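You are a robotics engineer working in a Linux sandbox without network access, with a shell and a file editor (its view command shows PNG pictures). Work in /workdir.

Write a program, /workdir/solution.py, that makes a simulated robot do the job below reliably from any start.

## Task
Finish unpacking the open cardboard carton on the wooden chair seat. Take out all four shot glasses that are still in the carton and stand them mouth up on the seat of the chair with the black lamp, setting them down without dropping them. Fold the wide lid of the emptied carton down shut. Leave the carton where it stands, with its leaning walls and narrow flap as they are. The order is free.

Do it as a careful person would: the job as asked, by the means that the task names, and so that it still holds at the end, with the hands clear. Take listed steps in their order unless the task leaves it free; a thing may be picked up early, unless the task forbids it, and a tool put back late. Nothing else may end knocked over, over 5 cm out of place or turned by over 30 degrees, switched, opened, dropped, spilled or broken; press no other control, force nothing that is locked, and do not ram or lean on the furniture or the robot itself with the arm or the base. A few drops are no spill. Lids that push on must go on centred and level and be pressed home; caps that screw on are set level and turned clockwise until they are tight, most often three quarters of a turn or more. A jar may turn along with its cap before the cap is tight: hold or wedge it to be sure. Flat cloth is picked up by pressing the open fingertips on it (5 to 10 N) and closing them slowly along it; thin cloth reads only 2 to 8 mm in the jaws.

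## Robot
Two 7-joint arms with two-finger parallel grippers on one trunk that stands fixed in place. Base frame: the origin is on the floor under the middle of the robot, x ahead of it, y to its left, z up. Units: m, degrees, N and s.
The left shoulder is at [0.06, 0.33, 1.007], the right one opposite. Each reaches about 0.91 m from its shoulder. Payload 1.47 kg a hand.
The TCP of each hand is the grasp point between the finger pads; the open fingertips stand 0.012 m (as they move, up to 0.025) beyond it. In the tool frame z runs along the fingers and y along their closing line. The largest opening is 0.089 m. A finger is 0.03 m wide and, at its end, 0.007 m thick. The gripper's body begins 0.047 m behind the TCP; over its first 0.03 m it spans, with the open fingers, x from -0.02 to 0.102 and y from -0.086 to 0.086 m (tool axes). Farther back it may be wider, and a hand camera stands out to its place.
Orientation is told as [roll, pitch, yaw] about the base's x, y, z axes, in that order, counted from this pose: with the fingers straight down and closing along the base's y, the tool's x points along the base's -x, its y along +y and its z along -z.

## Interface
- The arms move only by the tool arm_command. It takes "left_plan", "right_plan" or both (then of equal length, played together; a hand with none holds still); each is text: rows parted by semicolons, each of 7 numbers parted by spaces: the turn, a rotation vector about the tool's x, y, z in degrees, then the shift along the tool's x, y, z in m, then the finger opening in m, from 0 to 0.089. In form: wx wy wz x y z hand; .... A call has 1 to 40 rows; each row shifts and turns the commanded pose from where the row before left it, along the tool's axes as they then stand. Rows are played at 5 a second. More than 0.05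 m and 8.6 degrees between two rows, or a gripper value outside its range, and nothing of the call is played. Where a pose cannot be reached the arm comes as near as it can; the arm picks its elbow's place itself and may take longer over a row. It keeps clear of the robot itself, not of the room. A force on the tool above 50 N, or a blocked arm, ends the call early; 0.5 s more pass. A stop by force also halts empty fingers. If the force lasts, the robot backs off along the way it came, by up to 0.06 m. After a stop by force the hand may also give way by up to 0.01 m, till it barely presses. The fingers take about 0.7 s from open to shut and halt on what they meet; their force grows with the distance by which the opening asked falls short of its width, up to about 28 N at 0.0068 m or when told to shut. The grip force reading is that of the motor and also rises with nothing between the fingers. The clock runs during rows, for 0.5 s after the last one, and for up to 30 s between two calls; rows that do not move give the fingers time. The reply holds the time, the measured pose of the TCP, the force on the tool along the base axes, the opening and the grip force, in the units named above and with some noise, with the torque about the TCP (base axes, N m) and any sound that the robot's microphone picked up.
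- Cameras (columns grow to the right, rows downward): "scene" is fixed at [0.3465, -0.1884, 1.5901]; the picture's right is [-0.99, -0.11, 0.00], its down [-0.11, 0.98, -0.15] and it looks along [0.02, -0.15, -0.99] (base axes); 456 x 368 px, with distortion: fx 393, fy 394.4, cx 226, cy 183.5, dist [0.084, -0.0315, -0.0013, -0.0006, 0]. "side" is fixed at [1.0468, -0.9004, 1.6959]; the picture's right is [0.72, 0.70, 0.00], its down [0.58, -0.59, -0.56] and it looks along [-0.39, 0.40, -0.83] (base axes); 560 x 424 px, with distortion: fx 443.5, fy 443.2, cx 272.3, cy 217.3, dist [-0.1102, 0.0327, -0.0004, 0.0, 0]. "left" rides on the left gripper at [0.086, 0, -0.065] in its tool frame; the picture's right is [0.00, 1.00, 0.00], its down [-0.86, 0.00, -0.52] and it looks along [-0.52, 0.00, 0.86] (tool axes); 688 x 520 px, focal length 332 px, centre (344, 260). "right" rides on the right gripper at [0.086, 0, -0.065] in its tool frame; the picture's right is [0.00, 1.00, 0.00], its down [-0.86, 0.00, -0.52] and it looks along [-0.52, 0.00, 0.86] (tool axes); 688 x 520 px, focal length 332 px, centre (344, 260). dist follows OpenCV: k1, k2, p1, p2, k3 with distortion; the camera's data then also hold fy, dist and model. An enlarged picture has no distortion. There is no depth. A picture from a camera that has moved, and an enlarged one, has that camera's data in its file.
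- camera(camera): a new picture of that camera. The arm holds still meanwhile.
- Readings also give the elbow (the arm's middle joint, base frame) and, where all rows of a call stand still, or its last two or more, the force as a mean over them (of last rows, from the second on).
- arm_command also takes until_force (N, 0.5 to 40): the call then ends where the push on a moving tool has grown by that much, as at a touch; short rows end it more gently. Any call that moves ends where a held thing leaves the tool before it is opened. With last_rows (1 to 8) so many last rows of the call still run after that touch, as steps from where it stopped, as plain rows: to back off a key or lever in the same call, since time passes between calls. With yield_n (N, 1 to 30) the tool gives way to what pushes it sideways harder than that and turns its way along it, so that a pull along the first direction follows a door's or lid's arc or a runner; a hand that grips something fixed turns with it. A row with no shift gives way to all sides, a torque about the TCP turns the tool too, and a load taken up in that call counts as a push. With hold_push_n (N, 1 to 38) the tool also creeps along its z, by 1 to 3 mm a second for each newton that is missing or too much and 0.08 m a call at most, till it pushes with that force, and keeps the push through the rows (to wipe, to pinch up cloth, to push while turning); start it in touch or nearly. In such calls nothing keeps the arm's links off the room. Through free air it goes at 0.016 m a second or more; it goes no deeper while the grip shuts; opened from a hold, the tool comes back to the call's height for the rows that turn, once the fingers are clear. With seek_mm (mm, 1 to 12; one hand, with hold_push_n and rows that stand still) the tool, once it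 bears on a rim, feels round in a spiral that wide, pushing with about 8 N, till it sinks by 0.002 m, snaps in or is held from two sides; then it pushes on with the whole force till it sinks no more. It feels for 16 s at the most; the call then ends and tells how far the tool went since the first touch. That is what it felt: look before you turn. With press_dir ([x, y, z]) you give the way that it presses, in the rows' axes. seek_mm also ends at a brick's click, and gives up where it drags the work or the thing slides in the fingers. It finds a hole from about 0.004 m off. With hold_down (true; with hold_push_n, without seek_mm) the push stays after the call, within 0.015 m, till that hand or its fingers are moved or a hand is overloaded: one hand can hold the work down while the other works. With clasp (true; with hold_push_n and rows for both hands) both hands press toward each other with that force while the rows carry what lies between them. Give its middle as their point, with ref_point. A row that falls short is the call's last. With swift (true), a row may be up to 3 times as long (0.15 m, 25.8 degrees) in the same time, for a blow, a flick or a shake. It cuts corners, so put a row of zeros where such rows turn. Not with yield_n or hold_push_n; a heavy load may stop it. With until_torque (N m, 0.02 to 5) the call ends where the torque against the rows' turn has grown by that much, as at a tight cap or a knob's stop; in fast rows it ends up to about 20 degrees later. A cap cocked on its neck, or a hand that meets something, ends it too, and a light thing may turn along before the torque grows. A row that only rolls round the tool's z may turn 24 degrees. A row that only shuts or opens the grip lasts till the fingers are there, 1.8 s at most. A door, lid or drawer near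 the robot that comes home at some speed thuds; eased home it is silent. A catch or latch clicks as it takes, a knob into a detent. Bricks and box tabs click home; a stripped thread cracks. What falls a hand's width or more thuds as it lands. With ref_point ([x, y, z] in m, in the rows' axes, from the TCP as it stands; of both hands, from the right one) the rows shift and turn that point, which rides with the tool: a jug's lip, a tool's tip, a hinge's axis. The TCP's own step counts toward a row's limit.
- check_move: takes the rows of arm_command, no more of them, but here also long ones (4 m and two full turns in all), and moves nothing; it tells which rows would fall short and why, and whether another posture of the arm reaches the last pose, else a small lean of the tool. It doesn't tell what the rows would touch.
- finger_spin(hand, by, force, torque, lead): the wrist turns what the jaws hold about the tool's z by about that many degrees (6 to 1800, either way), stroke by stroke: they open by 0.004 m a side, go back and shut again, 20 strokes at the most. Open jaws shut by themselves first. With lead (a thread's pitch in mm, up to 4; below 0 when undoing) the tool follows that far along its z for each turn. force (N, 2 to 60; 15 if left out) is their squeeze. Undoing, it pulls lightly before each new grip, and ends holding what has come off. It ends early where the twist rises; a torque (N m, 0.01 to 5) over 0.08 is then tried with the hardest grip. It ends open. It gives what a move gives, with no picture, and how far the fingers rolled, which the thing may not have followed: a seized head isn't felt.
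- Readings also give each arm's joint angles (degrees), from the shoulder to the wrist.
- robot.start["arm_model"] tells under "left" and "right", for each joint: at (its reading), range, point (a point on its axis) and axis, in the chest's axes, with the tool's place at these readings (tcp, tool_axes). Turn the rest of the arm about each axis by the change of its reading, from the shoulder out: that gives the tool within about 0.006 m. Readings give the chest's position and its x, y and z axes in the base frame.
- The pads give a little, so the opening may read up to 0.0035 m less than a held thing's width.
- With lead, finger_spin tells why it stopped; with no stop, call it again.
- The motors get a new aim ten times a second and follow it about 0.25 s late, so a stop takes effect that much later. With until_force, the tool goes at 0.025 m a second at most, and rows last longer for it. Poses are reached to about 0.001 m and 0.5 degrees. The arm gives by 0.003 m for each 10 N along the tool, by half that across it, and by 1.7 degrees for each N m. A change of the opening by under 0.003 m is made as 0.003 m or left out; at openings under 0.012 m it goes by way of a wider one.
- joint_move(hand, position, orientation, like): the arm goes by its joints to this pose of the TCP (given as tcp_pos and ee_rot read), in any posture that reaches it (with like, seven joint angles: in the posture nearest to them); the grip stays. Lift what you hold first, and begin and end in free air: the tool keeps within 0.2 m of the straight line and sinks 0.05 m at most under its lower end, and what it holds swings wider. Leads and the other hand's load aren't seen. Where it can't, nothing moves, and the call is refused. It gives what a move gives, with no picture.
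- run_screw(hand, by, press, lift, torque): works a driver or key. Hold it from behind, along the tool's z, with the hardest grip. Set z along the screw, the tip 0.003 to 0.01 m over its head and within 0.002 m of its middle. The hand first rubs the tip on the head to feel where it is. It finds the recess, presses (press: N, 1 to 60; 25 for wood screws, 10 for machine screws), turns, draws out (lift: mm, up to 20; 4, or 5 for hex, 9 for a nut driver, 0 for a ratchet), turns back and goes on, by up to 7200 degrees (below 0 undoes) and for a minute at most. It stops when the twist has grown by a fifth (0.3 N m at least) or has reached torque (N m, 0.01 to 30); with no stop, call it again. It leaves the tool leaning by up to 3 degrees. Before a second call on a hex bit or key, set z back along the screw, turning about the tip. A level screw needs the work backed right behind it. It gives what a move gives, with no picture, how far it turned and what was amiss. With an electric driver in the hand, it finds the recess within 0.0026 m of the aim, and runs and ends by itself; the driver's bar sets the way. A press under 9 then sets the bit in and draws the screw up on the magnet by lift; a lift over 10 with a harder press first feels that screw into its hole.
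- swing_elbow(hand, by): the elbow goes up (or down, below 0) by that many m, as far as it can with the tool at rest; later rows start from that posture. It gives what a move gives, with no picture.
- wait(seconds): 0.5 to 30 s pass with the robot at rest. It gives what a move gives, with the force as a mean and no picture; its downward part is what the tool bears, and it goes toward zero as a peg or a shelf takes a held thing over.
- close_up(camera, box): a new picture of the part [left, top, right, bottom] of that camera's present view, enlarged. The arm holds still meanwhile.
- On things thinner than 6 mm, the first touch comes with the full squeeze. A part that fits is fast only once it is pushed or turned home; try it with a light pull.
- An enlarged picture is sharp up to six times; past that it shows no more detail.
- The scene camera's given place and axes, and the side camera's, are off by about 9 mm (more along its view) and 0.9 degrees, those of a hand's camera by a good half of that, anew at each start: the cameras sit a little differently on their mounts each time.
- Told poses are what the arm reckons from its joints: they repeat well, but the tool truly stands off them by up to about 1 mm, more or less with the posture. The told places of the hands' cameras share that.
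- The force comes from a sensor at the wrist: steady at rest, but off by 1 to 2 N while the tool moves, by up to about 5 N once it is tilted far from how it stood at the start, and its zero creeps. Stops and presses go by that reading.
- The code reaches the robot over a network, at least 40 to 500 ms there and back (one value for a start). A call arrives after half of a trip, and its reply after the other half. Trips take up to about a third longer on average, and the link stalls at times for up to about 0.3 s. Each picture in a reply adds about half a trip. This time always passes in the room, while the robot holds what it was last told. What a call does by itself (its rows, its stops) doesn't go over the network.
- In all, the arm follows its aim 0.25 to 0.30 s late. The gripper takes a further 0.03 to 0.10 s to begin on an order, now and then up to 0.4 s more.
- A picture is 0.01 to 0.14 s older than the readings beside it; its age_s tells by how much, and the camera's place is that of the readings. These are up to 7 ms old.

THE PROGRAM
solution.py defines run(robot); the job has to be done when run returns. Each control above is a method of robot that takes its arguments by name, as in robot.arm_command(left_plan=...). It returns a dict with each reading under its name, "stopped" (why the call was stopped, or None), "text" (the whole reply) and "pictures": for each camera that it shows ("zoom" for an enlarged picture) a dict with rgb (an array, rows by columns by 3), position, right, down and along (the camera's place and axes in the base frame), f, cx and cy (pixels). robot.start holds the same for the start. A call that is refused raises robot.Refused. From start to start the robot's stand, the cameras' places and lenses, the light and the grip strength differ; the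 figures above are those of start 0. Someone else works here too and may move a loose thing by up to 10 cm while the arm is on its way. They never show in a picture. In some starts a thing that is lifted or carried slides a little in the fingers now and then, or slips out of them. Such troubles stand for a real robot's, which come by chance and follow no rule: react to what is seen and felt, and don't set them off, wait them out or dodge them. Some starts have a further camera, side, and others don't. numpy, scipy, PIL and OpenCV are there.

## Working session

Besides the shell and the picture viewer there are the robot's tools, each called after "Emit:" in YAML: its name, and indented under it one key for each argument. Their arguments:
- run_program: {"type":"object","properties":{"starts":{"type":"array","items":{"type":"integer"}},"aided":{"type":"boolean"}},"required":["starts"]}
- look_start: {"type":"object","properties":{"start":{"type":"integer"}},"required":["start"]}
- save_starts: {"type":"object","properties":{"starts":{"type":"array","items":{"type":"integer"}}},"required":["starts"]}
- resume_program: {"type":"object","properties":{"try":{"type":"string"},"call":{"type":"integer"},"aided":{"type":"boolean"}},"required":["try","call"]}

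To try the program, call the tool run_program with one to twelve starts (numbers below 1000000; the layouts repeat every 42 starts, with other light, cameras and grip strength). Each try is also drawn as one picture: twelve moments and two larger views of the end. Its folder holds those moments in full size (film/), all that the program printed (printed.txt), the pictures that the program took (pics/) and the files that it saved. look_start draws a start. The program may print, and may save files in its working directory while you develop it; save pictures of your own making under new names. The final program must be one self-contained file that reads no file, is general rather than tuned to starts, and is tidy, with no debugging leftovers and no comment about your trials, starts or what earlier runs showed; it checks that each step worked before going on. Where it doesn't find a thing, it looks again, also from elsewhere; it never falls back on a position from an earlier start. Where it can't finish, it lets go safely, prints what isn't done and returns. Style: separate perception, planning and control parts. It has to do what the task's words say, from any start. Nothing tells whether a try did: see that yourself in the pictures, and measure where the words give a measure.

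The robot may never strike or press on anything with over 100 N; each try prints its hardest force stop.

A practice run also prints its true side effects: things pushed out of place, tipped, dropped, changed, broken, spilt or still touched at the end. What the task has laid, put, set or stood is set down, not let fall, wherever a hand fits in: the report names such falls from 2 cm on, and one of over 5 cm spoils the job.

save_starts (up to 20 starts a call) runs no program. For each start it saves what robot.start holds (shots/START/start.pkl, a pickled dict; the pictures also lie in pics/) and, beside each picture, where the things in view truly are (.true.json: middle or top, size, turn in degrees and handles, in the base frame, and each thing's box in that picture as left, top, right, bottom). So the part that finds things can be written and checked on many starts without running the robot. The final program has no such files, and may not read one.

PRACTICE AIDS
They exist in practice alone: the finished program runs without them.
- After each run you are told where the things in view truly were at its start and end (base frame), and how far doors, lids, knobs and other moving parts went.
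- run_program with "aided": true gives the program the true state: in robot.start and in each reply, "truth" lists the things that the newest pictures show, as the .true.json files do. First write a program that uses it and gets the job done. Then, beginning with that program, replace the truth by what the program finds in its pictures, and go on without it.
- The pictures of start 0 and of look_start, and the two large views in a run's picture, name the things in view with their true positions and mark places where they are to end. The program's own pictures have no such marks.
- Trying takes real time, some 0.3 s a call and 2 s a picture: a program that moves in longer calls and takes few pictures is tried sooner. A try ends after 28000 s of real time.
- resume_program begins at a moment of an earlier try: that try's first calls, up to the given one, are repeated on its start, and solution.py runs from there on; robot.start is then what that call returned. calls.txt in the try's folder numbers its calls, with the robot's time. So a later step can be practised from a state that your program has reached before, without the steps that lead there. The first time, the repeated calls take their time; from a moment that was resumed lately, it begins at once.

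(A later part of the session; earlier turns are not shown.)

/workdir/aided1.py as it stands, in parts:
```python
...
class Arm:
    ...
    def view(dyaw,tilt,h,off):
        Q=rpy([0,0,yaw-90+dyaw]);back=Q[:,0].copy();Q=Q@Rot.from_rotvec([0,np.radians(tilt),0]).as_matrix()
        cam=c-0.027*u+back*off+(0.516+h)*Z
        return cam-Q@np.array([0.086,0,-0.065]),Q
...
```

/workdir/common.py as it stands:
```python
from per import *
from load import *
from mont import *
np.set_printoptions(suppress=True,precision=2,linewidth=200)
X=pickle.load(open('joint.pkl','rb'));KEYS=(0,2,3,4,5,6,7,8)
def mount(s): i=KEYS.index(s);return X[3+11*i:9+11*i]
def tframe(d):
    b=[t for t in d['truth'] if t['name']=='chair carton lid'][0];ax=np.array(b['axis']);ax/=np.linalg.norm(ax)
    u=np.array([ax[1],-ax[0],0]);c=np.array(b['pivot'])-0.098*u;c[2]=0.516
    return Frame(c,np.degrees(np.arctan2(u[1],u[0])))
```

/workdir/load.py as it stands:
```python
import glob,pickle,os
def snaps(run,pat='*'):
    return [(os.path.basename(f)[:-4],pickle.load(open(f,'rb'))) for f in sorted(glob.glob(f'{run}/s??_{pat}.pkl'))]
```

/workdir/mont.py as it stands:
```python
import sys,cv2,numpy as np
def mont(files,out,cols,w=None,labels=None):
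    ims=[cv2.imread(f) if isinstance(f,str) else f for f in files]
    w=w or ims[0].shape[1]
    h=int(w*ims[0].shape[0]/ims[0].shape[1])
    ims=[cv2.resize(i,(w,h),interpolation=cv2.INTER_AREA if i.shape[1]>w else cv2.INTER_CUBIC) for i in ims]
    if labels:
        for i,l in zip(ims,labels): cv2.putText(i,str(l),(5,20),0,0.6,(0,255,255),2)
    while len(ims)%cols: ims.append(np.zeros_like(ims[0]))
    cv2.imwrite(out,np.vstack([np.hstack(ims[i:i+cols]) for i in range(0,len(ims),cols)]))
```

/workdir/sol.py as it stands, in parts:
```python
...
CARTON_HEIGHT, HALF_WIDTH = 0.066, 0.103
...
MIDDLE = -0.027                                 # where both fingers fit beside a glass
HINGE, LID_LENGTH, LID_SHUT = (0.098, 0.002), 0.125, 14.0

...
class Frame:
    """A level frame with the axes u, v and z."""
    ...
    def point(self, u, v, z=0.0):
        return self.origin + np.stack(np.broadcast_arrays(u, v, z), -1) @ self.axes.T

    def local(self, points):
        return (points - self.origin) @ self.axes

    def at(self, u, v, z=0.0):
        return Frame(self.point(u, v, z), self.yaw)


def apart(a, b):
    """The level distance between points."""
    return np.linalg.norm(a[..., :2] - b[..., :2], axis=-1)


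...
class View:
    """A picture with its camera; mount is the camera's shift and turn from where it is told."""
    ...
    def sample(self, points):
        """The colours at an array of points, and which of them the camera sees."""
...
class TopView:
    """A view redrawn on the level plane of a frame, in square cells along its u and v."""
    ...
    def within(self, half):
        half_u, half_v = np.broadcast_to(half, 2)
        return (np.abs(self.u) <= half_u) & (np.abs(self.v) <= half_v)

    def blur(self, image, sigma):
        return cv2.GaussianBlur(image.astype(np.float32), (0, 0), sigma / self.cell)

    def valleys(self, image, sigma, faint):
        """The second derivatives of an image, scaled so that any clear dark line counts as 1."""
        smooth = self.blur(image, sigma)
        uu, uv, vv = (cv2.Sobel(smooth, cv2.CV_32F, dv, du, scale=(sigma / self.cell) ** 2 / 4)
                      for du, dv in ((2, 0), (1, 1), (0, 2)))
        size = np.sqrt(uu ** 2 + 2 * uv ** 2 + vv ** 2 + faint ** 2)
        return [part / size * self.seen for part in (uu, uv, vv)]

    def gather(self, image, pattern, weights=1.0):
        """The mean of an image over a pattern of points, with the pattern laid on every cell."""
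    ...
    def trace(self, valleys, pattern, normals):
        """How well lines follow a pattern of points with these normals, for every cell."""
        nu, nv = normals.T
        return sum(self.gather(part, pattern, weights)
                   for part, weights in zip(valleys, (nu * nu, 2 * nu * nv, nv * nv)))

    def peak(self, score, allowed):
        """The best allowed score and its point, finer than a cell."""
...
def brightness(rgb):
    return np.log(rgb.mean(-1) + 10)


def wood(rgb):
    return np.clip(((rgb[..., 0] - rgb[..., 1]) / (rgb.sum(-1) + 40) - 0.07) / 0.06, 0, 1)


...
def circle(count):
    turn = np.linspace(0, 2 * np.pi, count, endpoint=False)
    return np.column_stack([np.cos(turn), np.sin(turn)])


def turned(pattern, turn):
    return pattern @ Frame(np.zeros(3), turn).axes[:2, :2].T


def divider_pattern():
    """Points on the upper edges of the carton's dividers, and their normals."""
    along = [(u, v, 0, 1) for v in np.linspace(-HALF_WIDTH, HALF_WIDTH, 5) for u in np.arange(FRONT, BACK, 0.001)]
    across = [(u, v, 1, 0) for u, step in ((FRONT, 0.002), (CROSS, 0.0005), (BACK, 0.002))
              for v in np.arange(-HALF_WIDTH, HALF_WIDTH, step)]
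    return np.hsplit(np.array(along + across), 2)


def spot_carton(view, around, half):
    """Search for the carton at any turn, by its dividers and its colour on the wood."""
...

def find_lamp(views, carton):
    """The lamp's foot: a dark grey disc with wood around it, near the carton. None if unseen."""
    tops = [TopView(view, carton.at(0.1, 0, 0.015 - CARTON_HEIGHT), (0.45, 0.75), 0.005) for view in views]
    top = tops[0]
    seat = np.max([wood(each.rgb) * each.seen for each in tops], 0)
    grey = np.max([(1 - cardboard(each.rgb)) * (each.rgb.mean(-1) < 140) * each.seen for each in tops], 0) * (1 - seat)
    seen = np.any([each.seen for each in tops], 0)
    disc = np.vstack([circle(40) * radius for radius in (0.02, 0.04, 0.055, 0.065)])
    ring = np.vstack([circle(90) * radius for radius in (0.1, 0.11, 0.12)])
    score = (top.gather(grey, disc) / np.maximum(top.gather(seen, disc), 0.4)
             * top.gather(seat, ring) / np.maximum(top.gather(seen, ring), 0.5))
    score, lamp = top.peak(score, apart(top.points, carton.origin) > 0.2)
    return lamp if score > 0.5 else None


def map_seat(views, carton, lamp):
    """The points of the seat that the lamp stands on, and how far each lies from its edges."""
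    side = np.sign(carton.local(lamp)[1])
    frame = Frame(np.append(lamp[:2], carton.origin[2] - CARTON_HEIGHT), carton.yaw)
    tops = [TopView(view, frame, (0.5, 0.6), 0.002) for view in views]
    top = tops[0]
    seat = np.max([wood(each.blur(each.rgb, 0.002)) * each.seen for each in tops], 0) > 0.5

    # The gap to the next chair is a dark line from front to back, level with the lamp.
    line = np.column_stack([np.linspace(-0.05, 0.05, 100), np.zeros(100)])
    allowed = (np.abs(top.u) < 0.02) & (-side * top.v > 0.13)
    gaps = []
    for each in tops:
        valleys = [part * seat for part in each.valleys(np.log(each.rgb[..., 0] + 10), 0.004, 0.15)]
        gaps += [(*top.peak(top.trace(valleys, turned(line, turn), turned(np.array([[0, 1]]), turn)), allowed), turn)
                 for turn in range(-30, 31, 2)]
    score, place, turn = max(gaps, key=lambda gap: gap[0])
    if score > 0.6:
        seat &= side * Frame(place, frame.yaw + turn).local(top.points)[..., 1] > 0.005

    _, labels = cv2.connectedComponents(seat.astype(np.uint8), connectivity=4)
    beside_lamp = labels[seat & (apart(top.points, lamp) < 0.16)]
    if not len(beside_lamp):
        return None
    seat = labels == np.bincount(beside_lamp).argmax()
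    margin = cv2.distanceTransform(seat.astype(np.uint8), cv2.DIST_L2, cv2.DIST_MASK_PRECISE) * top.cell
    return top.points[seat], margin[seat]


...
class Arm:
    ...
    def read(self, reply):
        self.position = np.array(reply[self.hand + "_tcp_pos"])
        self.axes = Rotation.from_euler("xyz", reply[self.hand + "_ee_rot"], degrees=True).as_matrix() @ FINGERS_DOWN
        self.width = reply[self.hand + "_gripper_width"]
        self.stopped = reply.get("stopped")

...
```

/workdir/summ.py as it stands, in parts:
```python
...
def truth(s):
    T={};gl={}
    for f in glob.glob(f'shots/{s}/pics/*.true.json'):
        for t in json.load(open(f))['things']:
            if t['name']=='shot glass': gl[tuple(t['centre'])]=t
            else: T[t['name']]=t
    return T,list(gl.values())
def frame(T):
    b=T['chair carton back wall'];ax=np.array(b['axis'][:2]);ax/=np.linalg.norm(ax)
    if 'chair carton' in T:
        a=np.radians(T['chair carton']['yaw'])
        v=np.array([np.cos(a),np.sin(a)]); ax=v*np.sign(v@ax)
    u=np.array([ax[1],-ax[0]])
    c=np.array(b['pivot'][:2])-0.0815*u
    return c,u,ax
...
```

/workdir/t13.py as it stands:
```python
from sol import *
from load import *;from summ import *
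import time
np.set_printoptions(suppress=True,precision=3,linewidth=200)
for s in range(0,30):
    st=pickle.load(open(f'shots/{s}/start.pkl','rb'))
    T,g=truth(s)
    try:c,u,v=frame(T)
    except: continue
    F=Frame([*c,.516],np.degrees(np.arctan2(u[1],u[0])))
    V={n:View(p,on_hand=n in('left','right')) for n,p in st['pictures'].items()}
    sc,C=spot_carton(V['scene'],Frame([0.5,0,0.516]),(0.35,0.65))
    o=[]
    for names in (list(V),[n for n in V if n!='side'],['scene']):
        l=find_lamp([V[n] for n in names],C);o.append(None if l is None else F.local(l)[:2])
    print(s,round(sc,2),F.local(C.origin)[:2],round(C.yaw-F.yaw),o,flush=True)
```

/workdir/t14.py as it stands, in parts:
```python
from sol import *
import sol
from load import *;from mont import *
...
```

```bash
cd /workdir && cat > t15.py <<'EOF'
from sol import *
from load import *;from mont import *
from common import tframe,KEYS,mount
np.set_printoptions(suppress=True,precision=2,linewidth=200)
def fit(view, guess, slack=0.012, turn_slack=3.0,sig=0.0018):
    top = TopView(view, guess, np.add((0.09, 0.115), slack), 0.001)
    ridges = top.valleys(-brightness(top.rgb), sig, 0.03)
    lines, normals = divider_pattern()
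    score, centre, turn = max(((*top.peak(top.trace(ridges, turned(lines, turn), turned(normals, turn)),
                                          top.within(slack)), turn)
                               for turn in np.arange(-turn_slack, turn_slack + 0.1, 1)), key=lambda fit: fit[0])
    carton = Frame(centre, guess.yaw + turn)
    in_sight = view.sample(carton.point(*lines.T)[None])[1].mean()
    return score/in_sight,in_sight
for sig in (0.0018,0.0025):
  print(sig)
  for s in KEYS:
    S=snaps(f'runs/010_start{s}');F=tframe(S[1][1]);m=mount(s)
    raw=[fit(View(S[k][1]),F,sig=sig)[0] for k in (1,4,5)]
    cal=[fit(View(S[k][1],m),F,sig=sig)[0] for k in (1,4,5,7,11,15,19,25,27)]
    bad=[fit(View(S[k][1],m),G,0.008,2,sig)[0] for k in (1,11) for G in (F.at(0.025,0),F.at(0,0.0515),F.at(-0.05,0),F.at(0,0.025),Frame(F.origin,F.yaw+180))]
    print(s,np.array(raw),np.array(cal),np.array(bad))
EOF
python t15.py
cat > t16.py <<'EOF'
from sol import *
from load import *;from summ import *;from mont import *
ims=[]
for s in (5,8,12,24,15,6):
    st=pickle.load(open(f'shots/{s}/start.pkl','rb'))
    T,g=truth(s);c,u,v=frame(T)
    F=Frame([*c,.516],np.degrees(np.arctan2(u[1],u[0])))
    V={n:View(p,on_hand=n in('left','right')) for n,p in st['pictures'].items()}
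    for n in ('scene','side','left','right'):
        t=TopView(V[n],F.at(0.1,0,-0.05),(0.45,0.75),0.003);ims.append(np.clip(t.rgb*t.seen[...,None],0,255).astype('u1')[...,::-1].copy())
mont(ims,'view/a.png',4,w=470)
EOF
python t16.py
```

```text
0.0018Traceback (most recent call last):
  File "/workdir/t15.py", line 21, in <module>
    bad=[fit(View(S[k][1],m),G,0.008,2,sig)[0] for k in (1,11) for G in (F.at(0.025,0),F.at(0,0.0515),F.at(-0.05,0),F.at(0,0.025),Frame(F.origin,F.yaw+180))]
                                                                         ^^^^
AttributeError: 'Frame' object has no attribute 'at'
```

View /workdir/view/a.png

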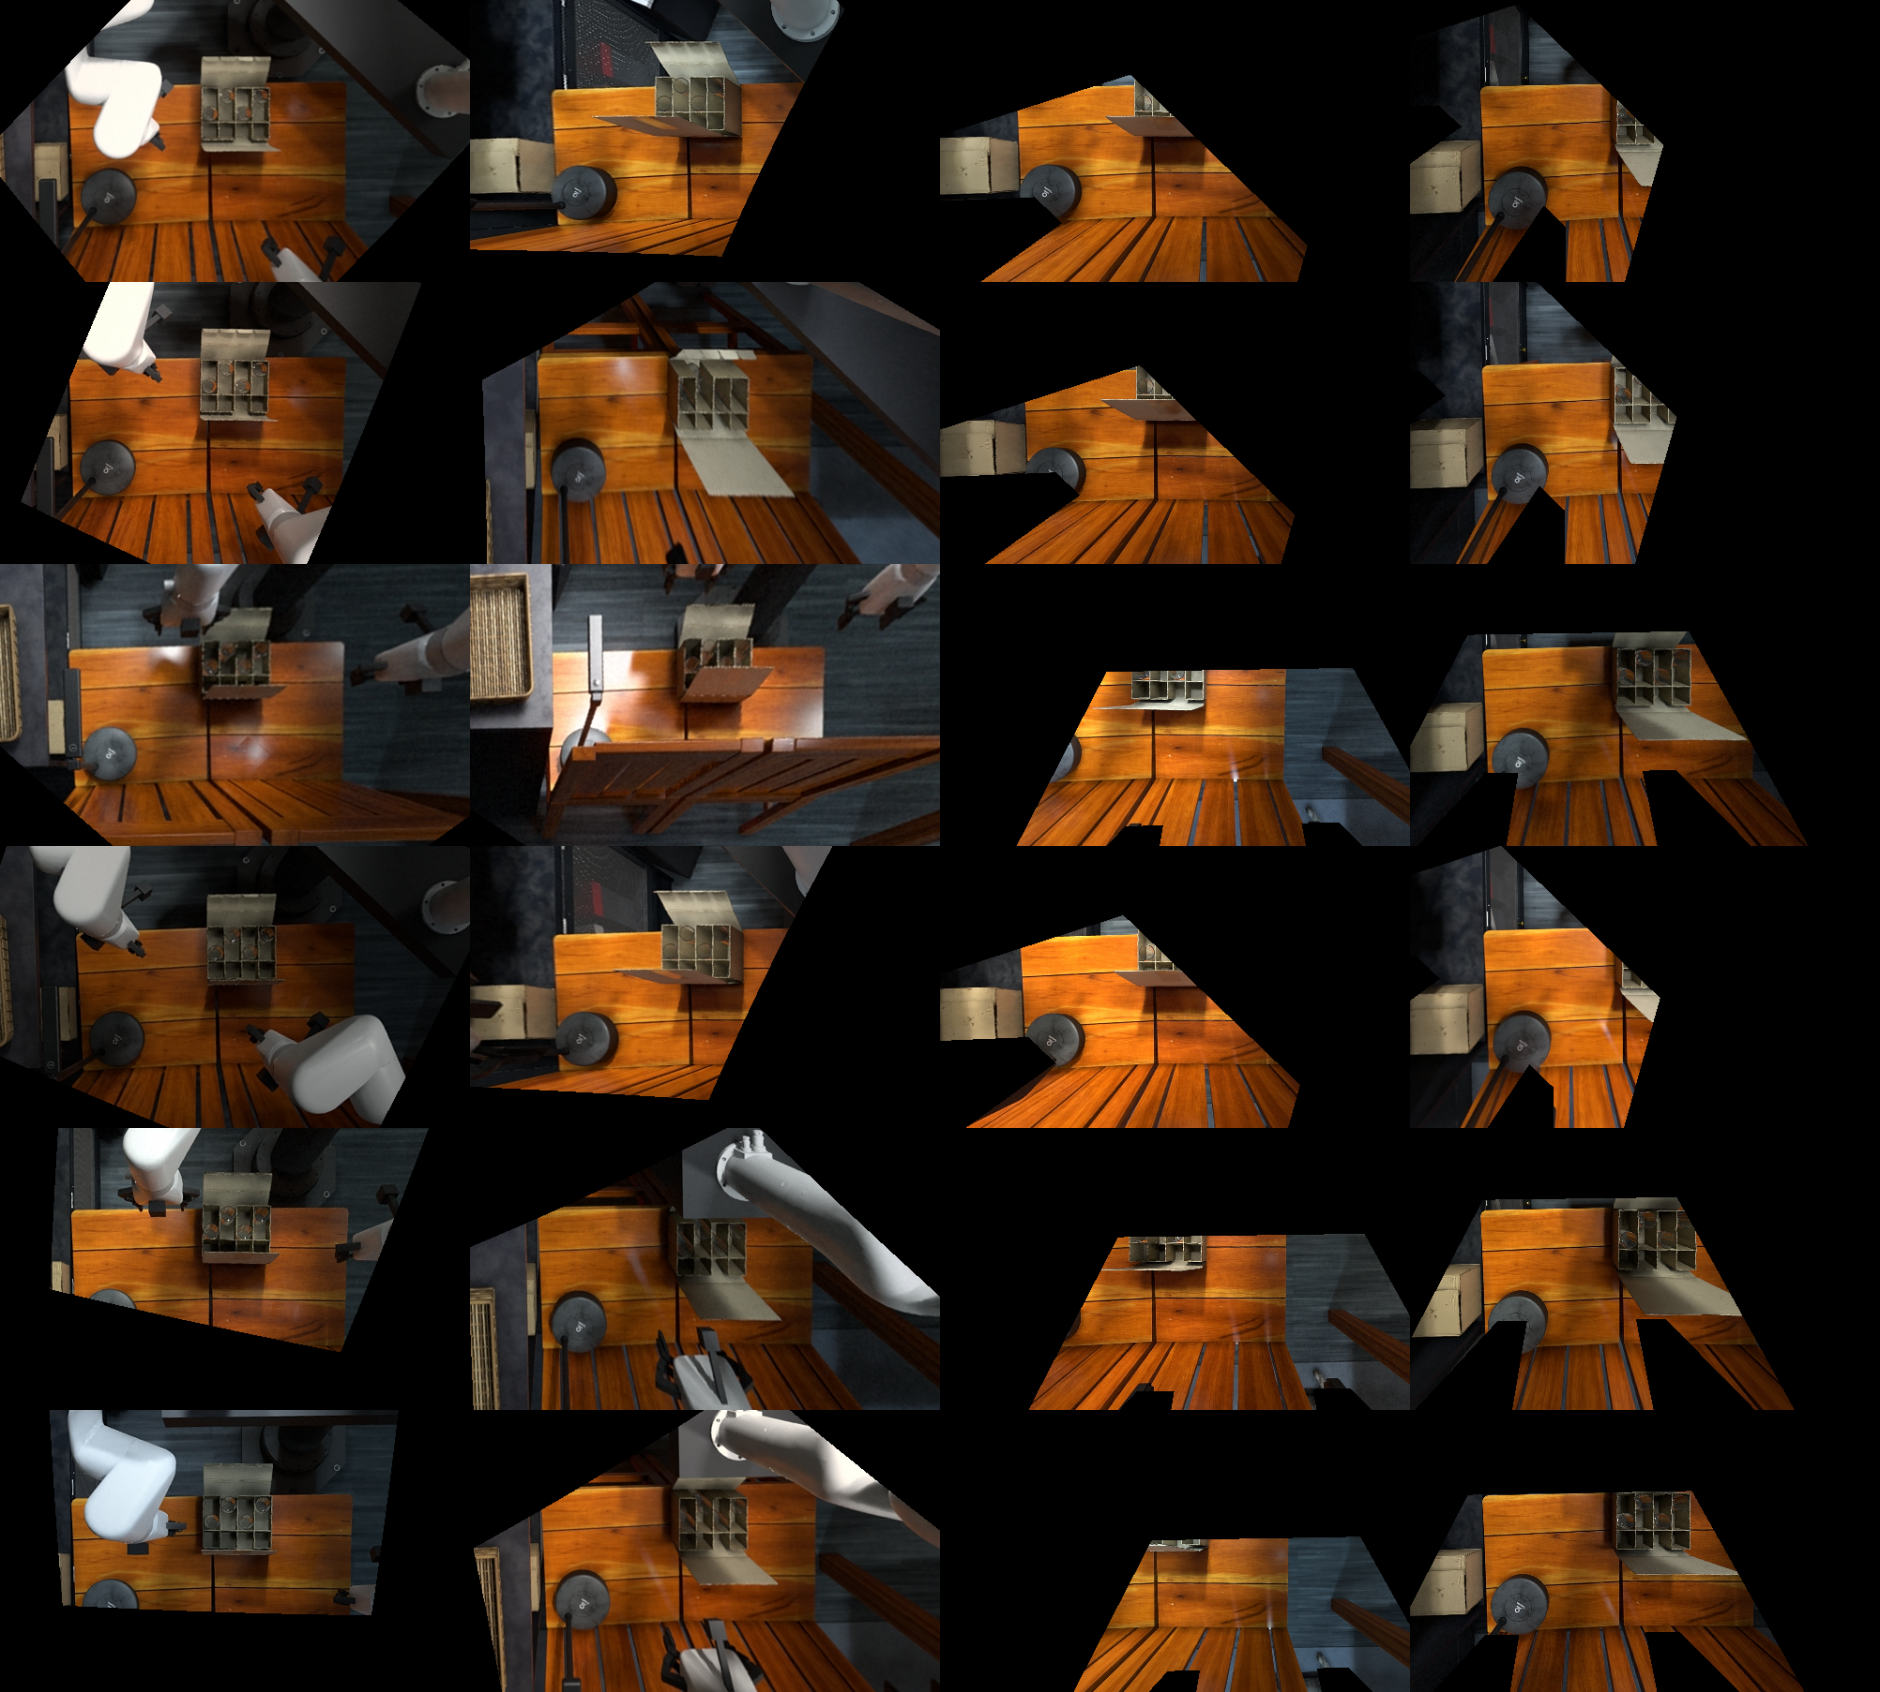

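```bash
cd /workdir && python - <<'EOF'
s=open('sol.py').read()
a=s.index("def find_lamp");b=s.index("def map_seat")
s=s[:a]+'''def find_lamp(views, carton):
    """The lamp's foot: a grey disc with a round edge against the wood. None if unseen."""
    ring = circle(180)
    disc = np.vstack([circle(40) * LAMP_RADIUS * share for share in (0.3, 0.5, 0.7)])
    total = 0
    for view in views:
        top = TopView(view, carton.at(0.1, 0, 0.015 - CARTON_HEIGHT), (0.45, 0.75), 0.005)
        slope = np.gradient(top.blur(wood(top.rgb), 0.008), top.cell)
        edge = sum(top.gather(part / (np.hypot(*slope) + 8) * top.seen, ring * LAMP_RADIUS, outward)
                   for part, outward in zip(slope, ring.T))
        grey = (1 - wood(top.rgb)) * (top.rgb.mean(-1) < 150) * top.seen
        total = total + np.maximum(edge * top.gather(grey, disc) / (top.gather(top.seen, disc) + 0.05), 0) ** 2
    score, lamp = top.peak(np.sqrt(total), apart(top.points, carton.origin) > 0.2)
    global DBG;DBG=(round(score,2),round(top.peak(np.sqrt(total), (apart(top.points, carton.origin) > 0.2)&(apart(top.points,lamp)>0.08))[0],2))
    return lamp if score > 0.25 else None


'''+s[b:]
s=s.replace("HINGE, LID_LENGTH","LAMP_RADIUS = 0.088\nHINGE, LID_LENGTH",1)
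open('sol.py','w').write(s)
s=open('t13.py').read()
s=s.replace("sc,C=spot_carton(V['scene'],Frame([0.5,0,0.516]),(0.35,0.65))","sc,C=0,F").replace("else F.local(l)[:2])","else F.local(l)[:2]);o.append(sol.DBG)").replace("import time","import sol").replace(",o,flush",",*o,flush")
open('t13.py','w').write(s)
s=open('common.py').read().replace("from per import *","from sol import *");open('common.py','w').write(s)
EOF
python t13.py | cut -d']' -f2-; python t15.py
```

```text
 0 [ 0.271 -0.398] (1.06, 0.37) [ 0.272 -0.398] (1.03, 0.37) [ 0.271 -0.401] (0.8, 0.27)
 0 [ 0.264 -0.394] (1.17, 0.35) [ 0.264 -0.392] (1.08, 0.26) [ 0.263 -0.4  ] (0.8, 0.25)
 0 [ 0.274 -0.387] (1.09, 0.3) [ 0.272 -0.384] (0.99, 0.3) [ 0.273 -0.378] (0.79, 0.3)
 0 [ 0.268 -0.398] (1.06, 0.43) [ 0.264 -0.405] (1.0, 0.33) [ 0.264 -0.406] (0.8, 0.28)
 0 [ 0.273 -0.397] (1.02, 0.33) [ 0.273 -0.397] (0.96, 0.33) [ 0.274 -0.392] (0.79, 0.29)
 0 [ 0.272 -0.404] (1.18, 0.34) [ 0.278 -0.409] (1.09, 0.34) [ 0.278 -0.405] (0.8, 0.34)
 0 [ 0.268 -0.395] (1.1, 0.52) [ 0.275 -0.401] (0.87, 0.33) [ 0.272 -0.398] (0.41, 0.2)
 0 [ 0.254 -0.377] (0.81, 0.35) [ 0.252 -0.375] (0.8, 0.34) [ 0.252 -0.375] (0.8, 0.34)
 0 [ 0.257 -0.403] (1.22, 0.39) [ 0.254 -0.403] (0.96, 0.34) [ 0.243 -0.407] (0.8, 0.34)
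 0 [ 0.259 -0.396] (1.01, 0.39) [ 0.258 -0.393] (0.86, 0.39) [ 0.257 -0.392] (0.8, 0.3)
 0 [ 0.264 -0.395] (1.14, 0.38) [ 0.264 -0.397] (1.07, 0.35) [ 0.266 -0.399] (0.8, 0.34)
 0 [ 0.27  -0.396] (1.41, 0.42) [ 0.269 -0.397] (1.18, 0.3) [ 0.264 -0.396] (0.8, 0.3)
 0 [ 0.262 -0.396] (0.98, 0.42) [ 0.262 -0.396] (0.98, 0.42) [ 0.256 -0.397] (0.74, 0.34)
 0 [ 0.272 -0.406] (1.12, 0.36) [ 0.272 -0.409] (1.06, 0.36) [ 0.28  -0.415] (0.8, 0.29)
 0 [ 0.269 -0.384] (0.9, 0.4) [ 0.269 -0.384] (0.9, 0.38) [ 0.267 -0.376] (0.8, 0.32)
 0 [ 0.274 -0.403] (0.94, 0.52) [ 0.266 -0.401] (0.56, 0.34) [-0.164 -0.407] (0.32, 0.23)
 0 [ 0.271 -0.389] (0.98, 0.4) [ 0.278 -0.381] (0.81, 0.33) [ 0.28  -0.376] (0.75, 0.32)
 0 [ 0.26  -0.394] (0.97, 0.36) [ 0.257 -0.387] (0.83, 0.33) [ 0.255 -0.381] (0.71, 0.27)
 0 [ 0.279 -0.392] (1.0, 0.38) [ 0.281 -0.391] (0.94, 0.29) [ 0.286 -0.393] (0.77, 0.26)
 0 [ 0.252 -0.365] (0.84, 0.36) [ 0.249 -0.364] (0.84, 0.32) [ 0.246 -0.362] (0.79, 0.32)
 0 [ 0.266 -0.395] (1.05, 0.4) [ 0.264 -0.395] (0.98, 0.3) [ 0.257 -0.389] (0.76, 0.27)
 0 [ 0.258 -0.402] (1.08, 0.35) [ 0.257 -0.403] (0.93, 0.29) [ 0.252 -0.414] (0.8, 0.22)
 0 [ 0.276 -0.398] (1.22, 0.39) [ 0.27 -0.4 ] (1.07, 0.32) [ 0.272 -0.405] (0.8, 0.29)
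 0 [ 0.264 -0.398] (1.08, 0.33) [ 0.262 -0.401] (1.0, 0.33) [ 0.261 -0.402] (0.8, 0.33)
 0 [ 0.27  -0.386] (1.34, 0.38) [ 0.271 -0.385] (1.16, 0.38) [ 0.266 -0.378] (0.8, 0.38)
 0 [ 0.275 -0.395] (1.14, 0.35) [ 0.276 -0.394] (1.04, 0.35) [ 0.284 -0.385] (0.8, 0.32)
 0 [ 0.271 -0.403] (1.17, 0.36) [ 0.272 -0.404] (0.93, 0.33) [ 0.274 -0.402] (0.8, 0.33)
 0 [ 0.264 -0.398] (1.11, 0.33) [ 0.265 -0.399] (1.01, 0.33) [ 0.262 -0.398] (0.8, 0.32)
 0 [ 0.28  -0.393] (1.08, 0.45) [ 0.279 -0.393] (0.95, 0.28) [ 0.28  -0.393] (0.72, 0.28)
0.0018
0 [0.78 0.9  0.82] [0.79 0.92 0.85 0.88 0.82 0.69 0.56 0.8  0.28] [0.47 0.75 0.39 0.44 0.53 0.46 0.89 0.41 0.48 0.58]
2 [0.53 0.35 0.35] [0.85 0.92 0.82 0.89 0.8  0.67 0.49 0.75 0.29] [0.5  0.72 0.47 0.44 0.59 0.47 0.87 0.46 0.42 0.61]
3 [0.72 0.55 0.58] [0.81 0.92 0.77 0.89 0.79 0.66 0.51 0.74 0.28] [0.45 0.7  0.41 0.42 0.54 0.43 0.91 0.36 0.43 0.53]
4 [0.66 0.6  0.56] [0.83 0.91 0.84 0.78 0.77 0.64 0.47 0.72 0.26] [0.46 0.66 0.45 0.43 0.57 0.49 0.82 0.42 0.45 0.58]
5 [0.51 0.55 0.37] [0.75 0.9  0.74 0.87 0.76 0.6  0.5  0.81 0.29] [0.41 0.77 0.47 0.45 0.53 0.41 0.85 0.43 0.44 0.58]
6 [0.73 0.82 0.67] [0.78 0.9  0.79 0.88 0.76 0.65 0.56 0.8  0.31] [0.45 0.68 0.43 0.45 0.56 0.44 0.88 0.43 0.47 0.55]
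7 [0.51 0.89 0.48] [0.77 0.91 0.87 0.85 0.77 0.66 0.47 0.77 0.26] [0.38 0.66 0.45 0.46 0.52 0.48 0.86 0.41 0.46 0.56]
8 [0.82 0.88 0.82] [0.79 0.91 0.83 0.86 0.79 0.62 0.55 0.78 0.28] [0.45 0.69 0.42 0.44 0.53 0.44 0.88 0.41 0.46 0.6 ]
0.0025
0 [0.78 0.89 0.83] [0.78 0.9  0.84 0.87 0.8  0.67 0.57 0.79 0.28] [0.48 0.72 0.37 0.39 0.5  0.42 0.88 0.4  0.48 0.56]
2 [0.63 0.5  0.42] [0.83 0.9  0.81 0.86 0.77 0.64 0.5  0.75 0.28] [0.51 0.69 0.47 0.39 0.57 0.46 0.86 0.46 0.5  0.63]
3 [0.74 0.71 0.65] [0.79 0.91 0.75 0.87 0.78 0.64 0.51 0.74 0.28] [0.47 0.72 0.4  0.38 0.52 0.42 0.89 0.38 0.54 0.54]
4 [0.69 0.72 0.57] [0.8  0.89 0.81 0.76 0.75 0.61 0.45 0.73 0.25] [0.48 0.63 0.42 0.37 0.54 0.48 0.8  0.43 0.42 0.6 ]
5 [0.57 0.64 0.44] [0.73 0.87 0.73 0.84 0.74 0.57 0.48 0.78 0.28] [0.41 0.72 0.48 0.39 0.51 0.39 0.83 0.45 0.43 0.59]
6 [0.73 0.86 0.69] [0.77 0.89 0.77 0.85 0.74 0.64 0.58 0.77 0.31] [0.47 0.69 0.44 0.4  0.56 0.44 0.87 0.41 0.46 0.55]
7 [0.53 0.88 0.52] [0.77 0.89 0.83 0.84 0.76 0.64 0.48 0.77 0.26] [0.42 0.62 0.44 0.41 0.5  0.48 0.85 0.39 0.45 0.55]
8 [0.78 0.88 0.8 ] [0.77 0.89 0.8  0.83 0.77 0.6  0.53 0.77 0.28] [0.46 0.68 0.41 0.39 0.51 0.43 0.85 0.45 0.46 0.61]
```

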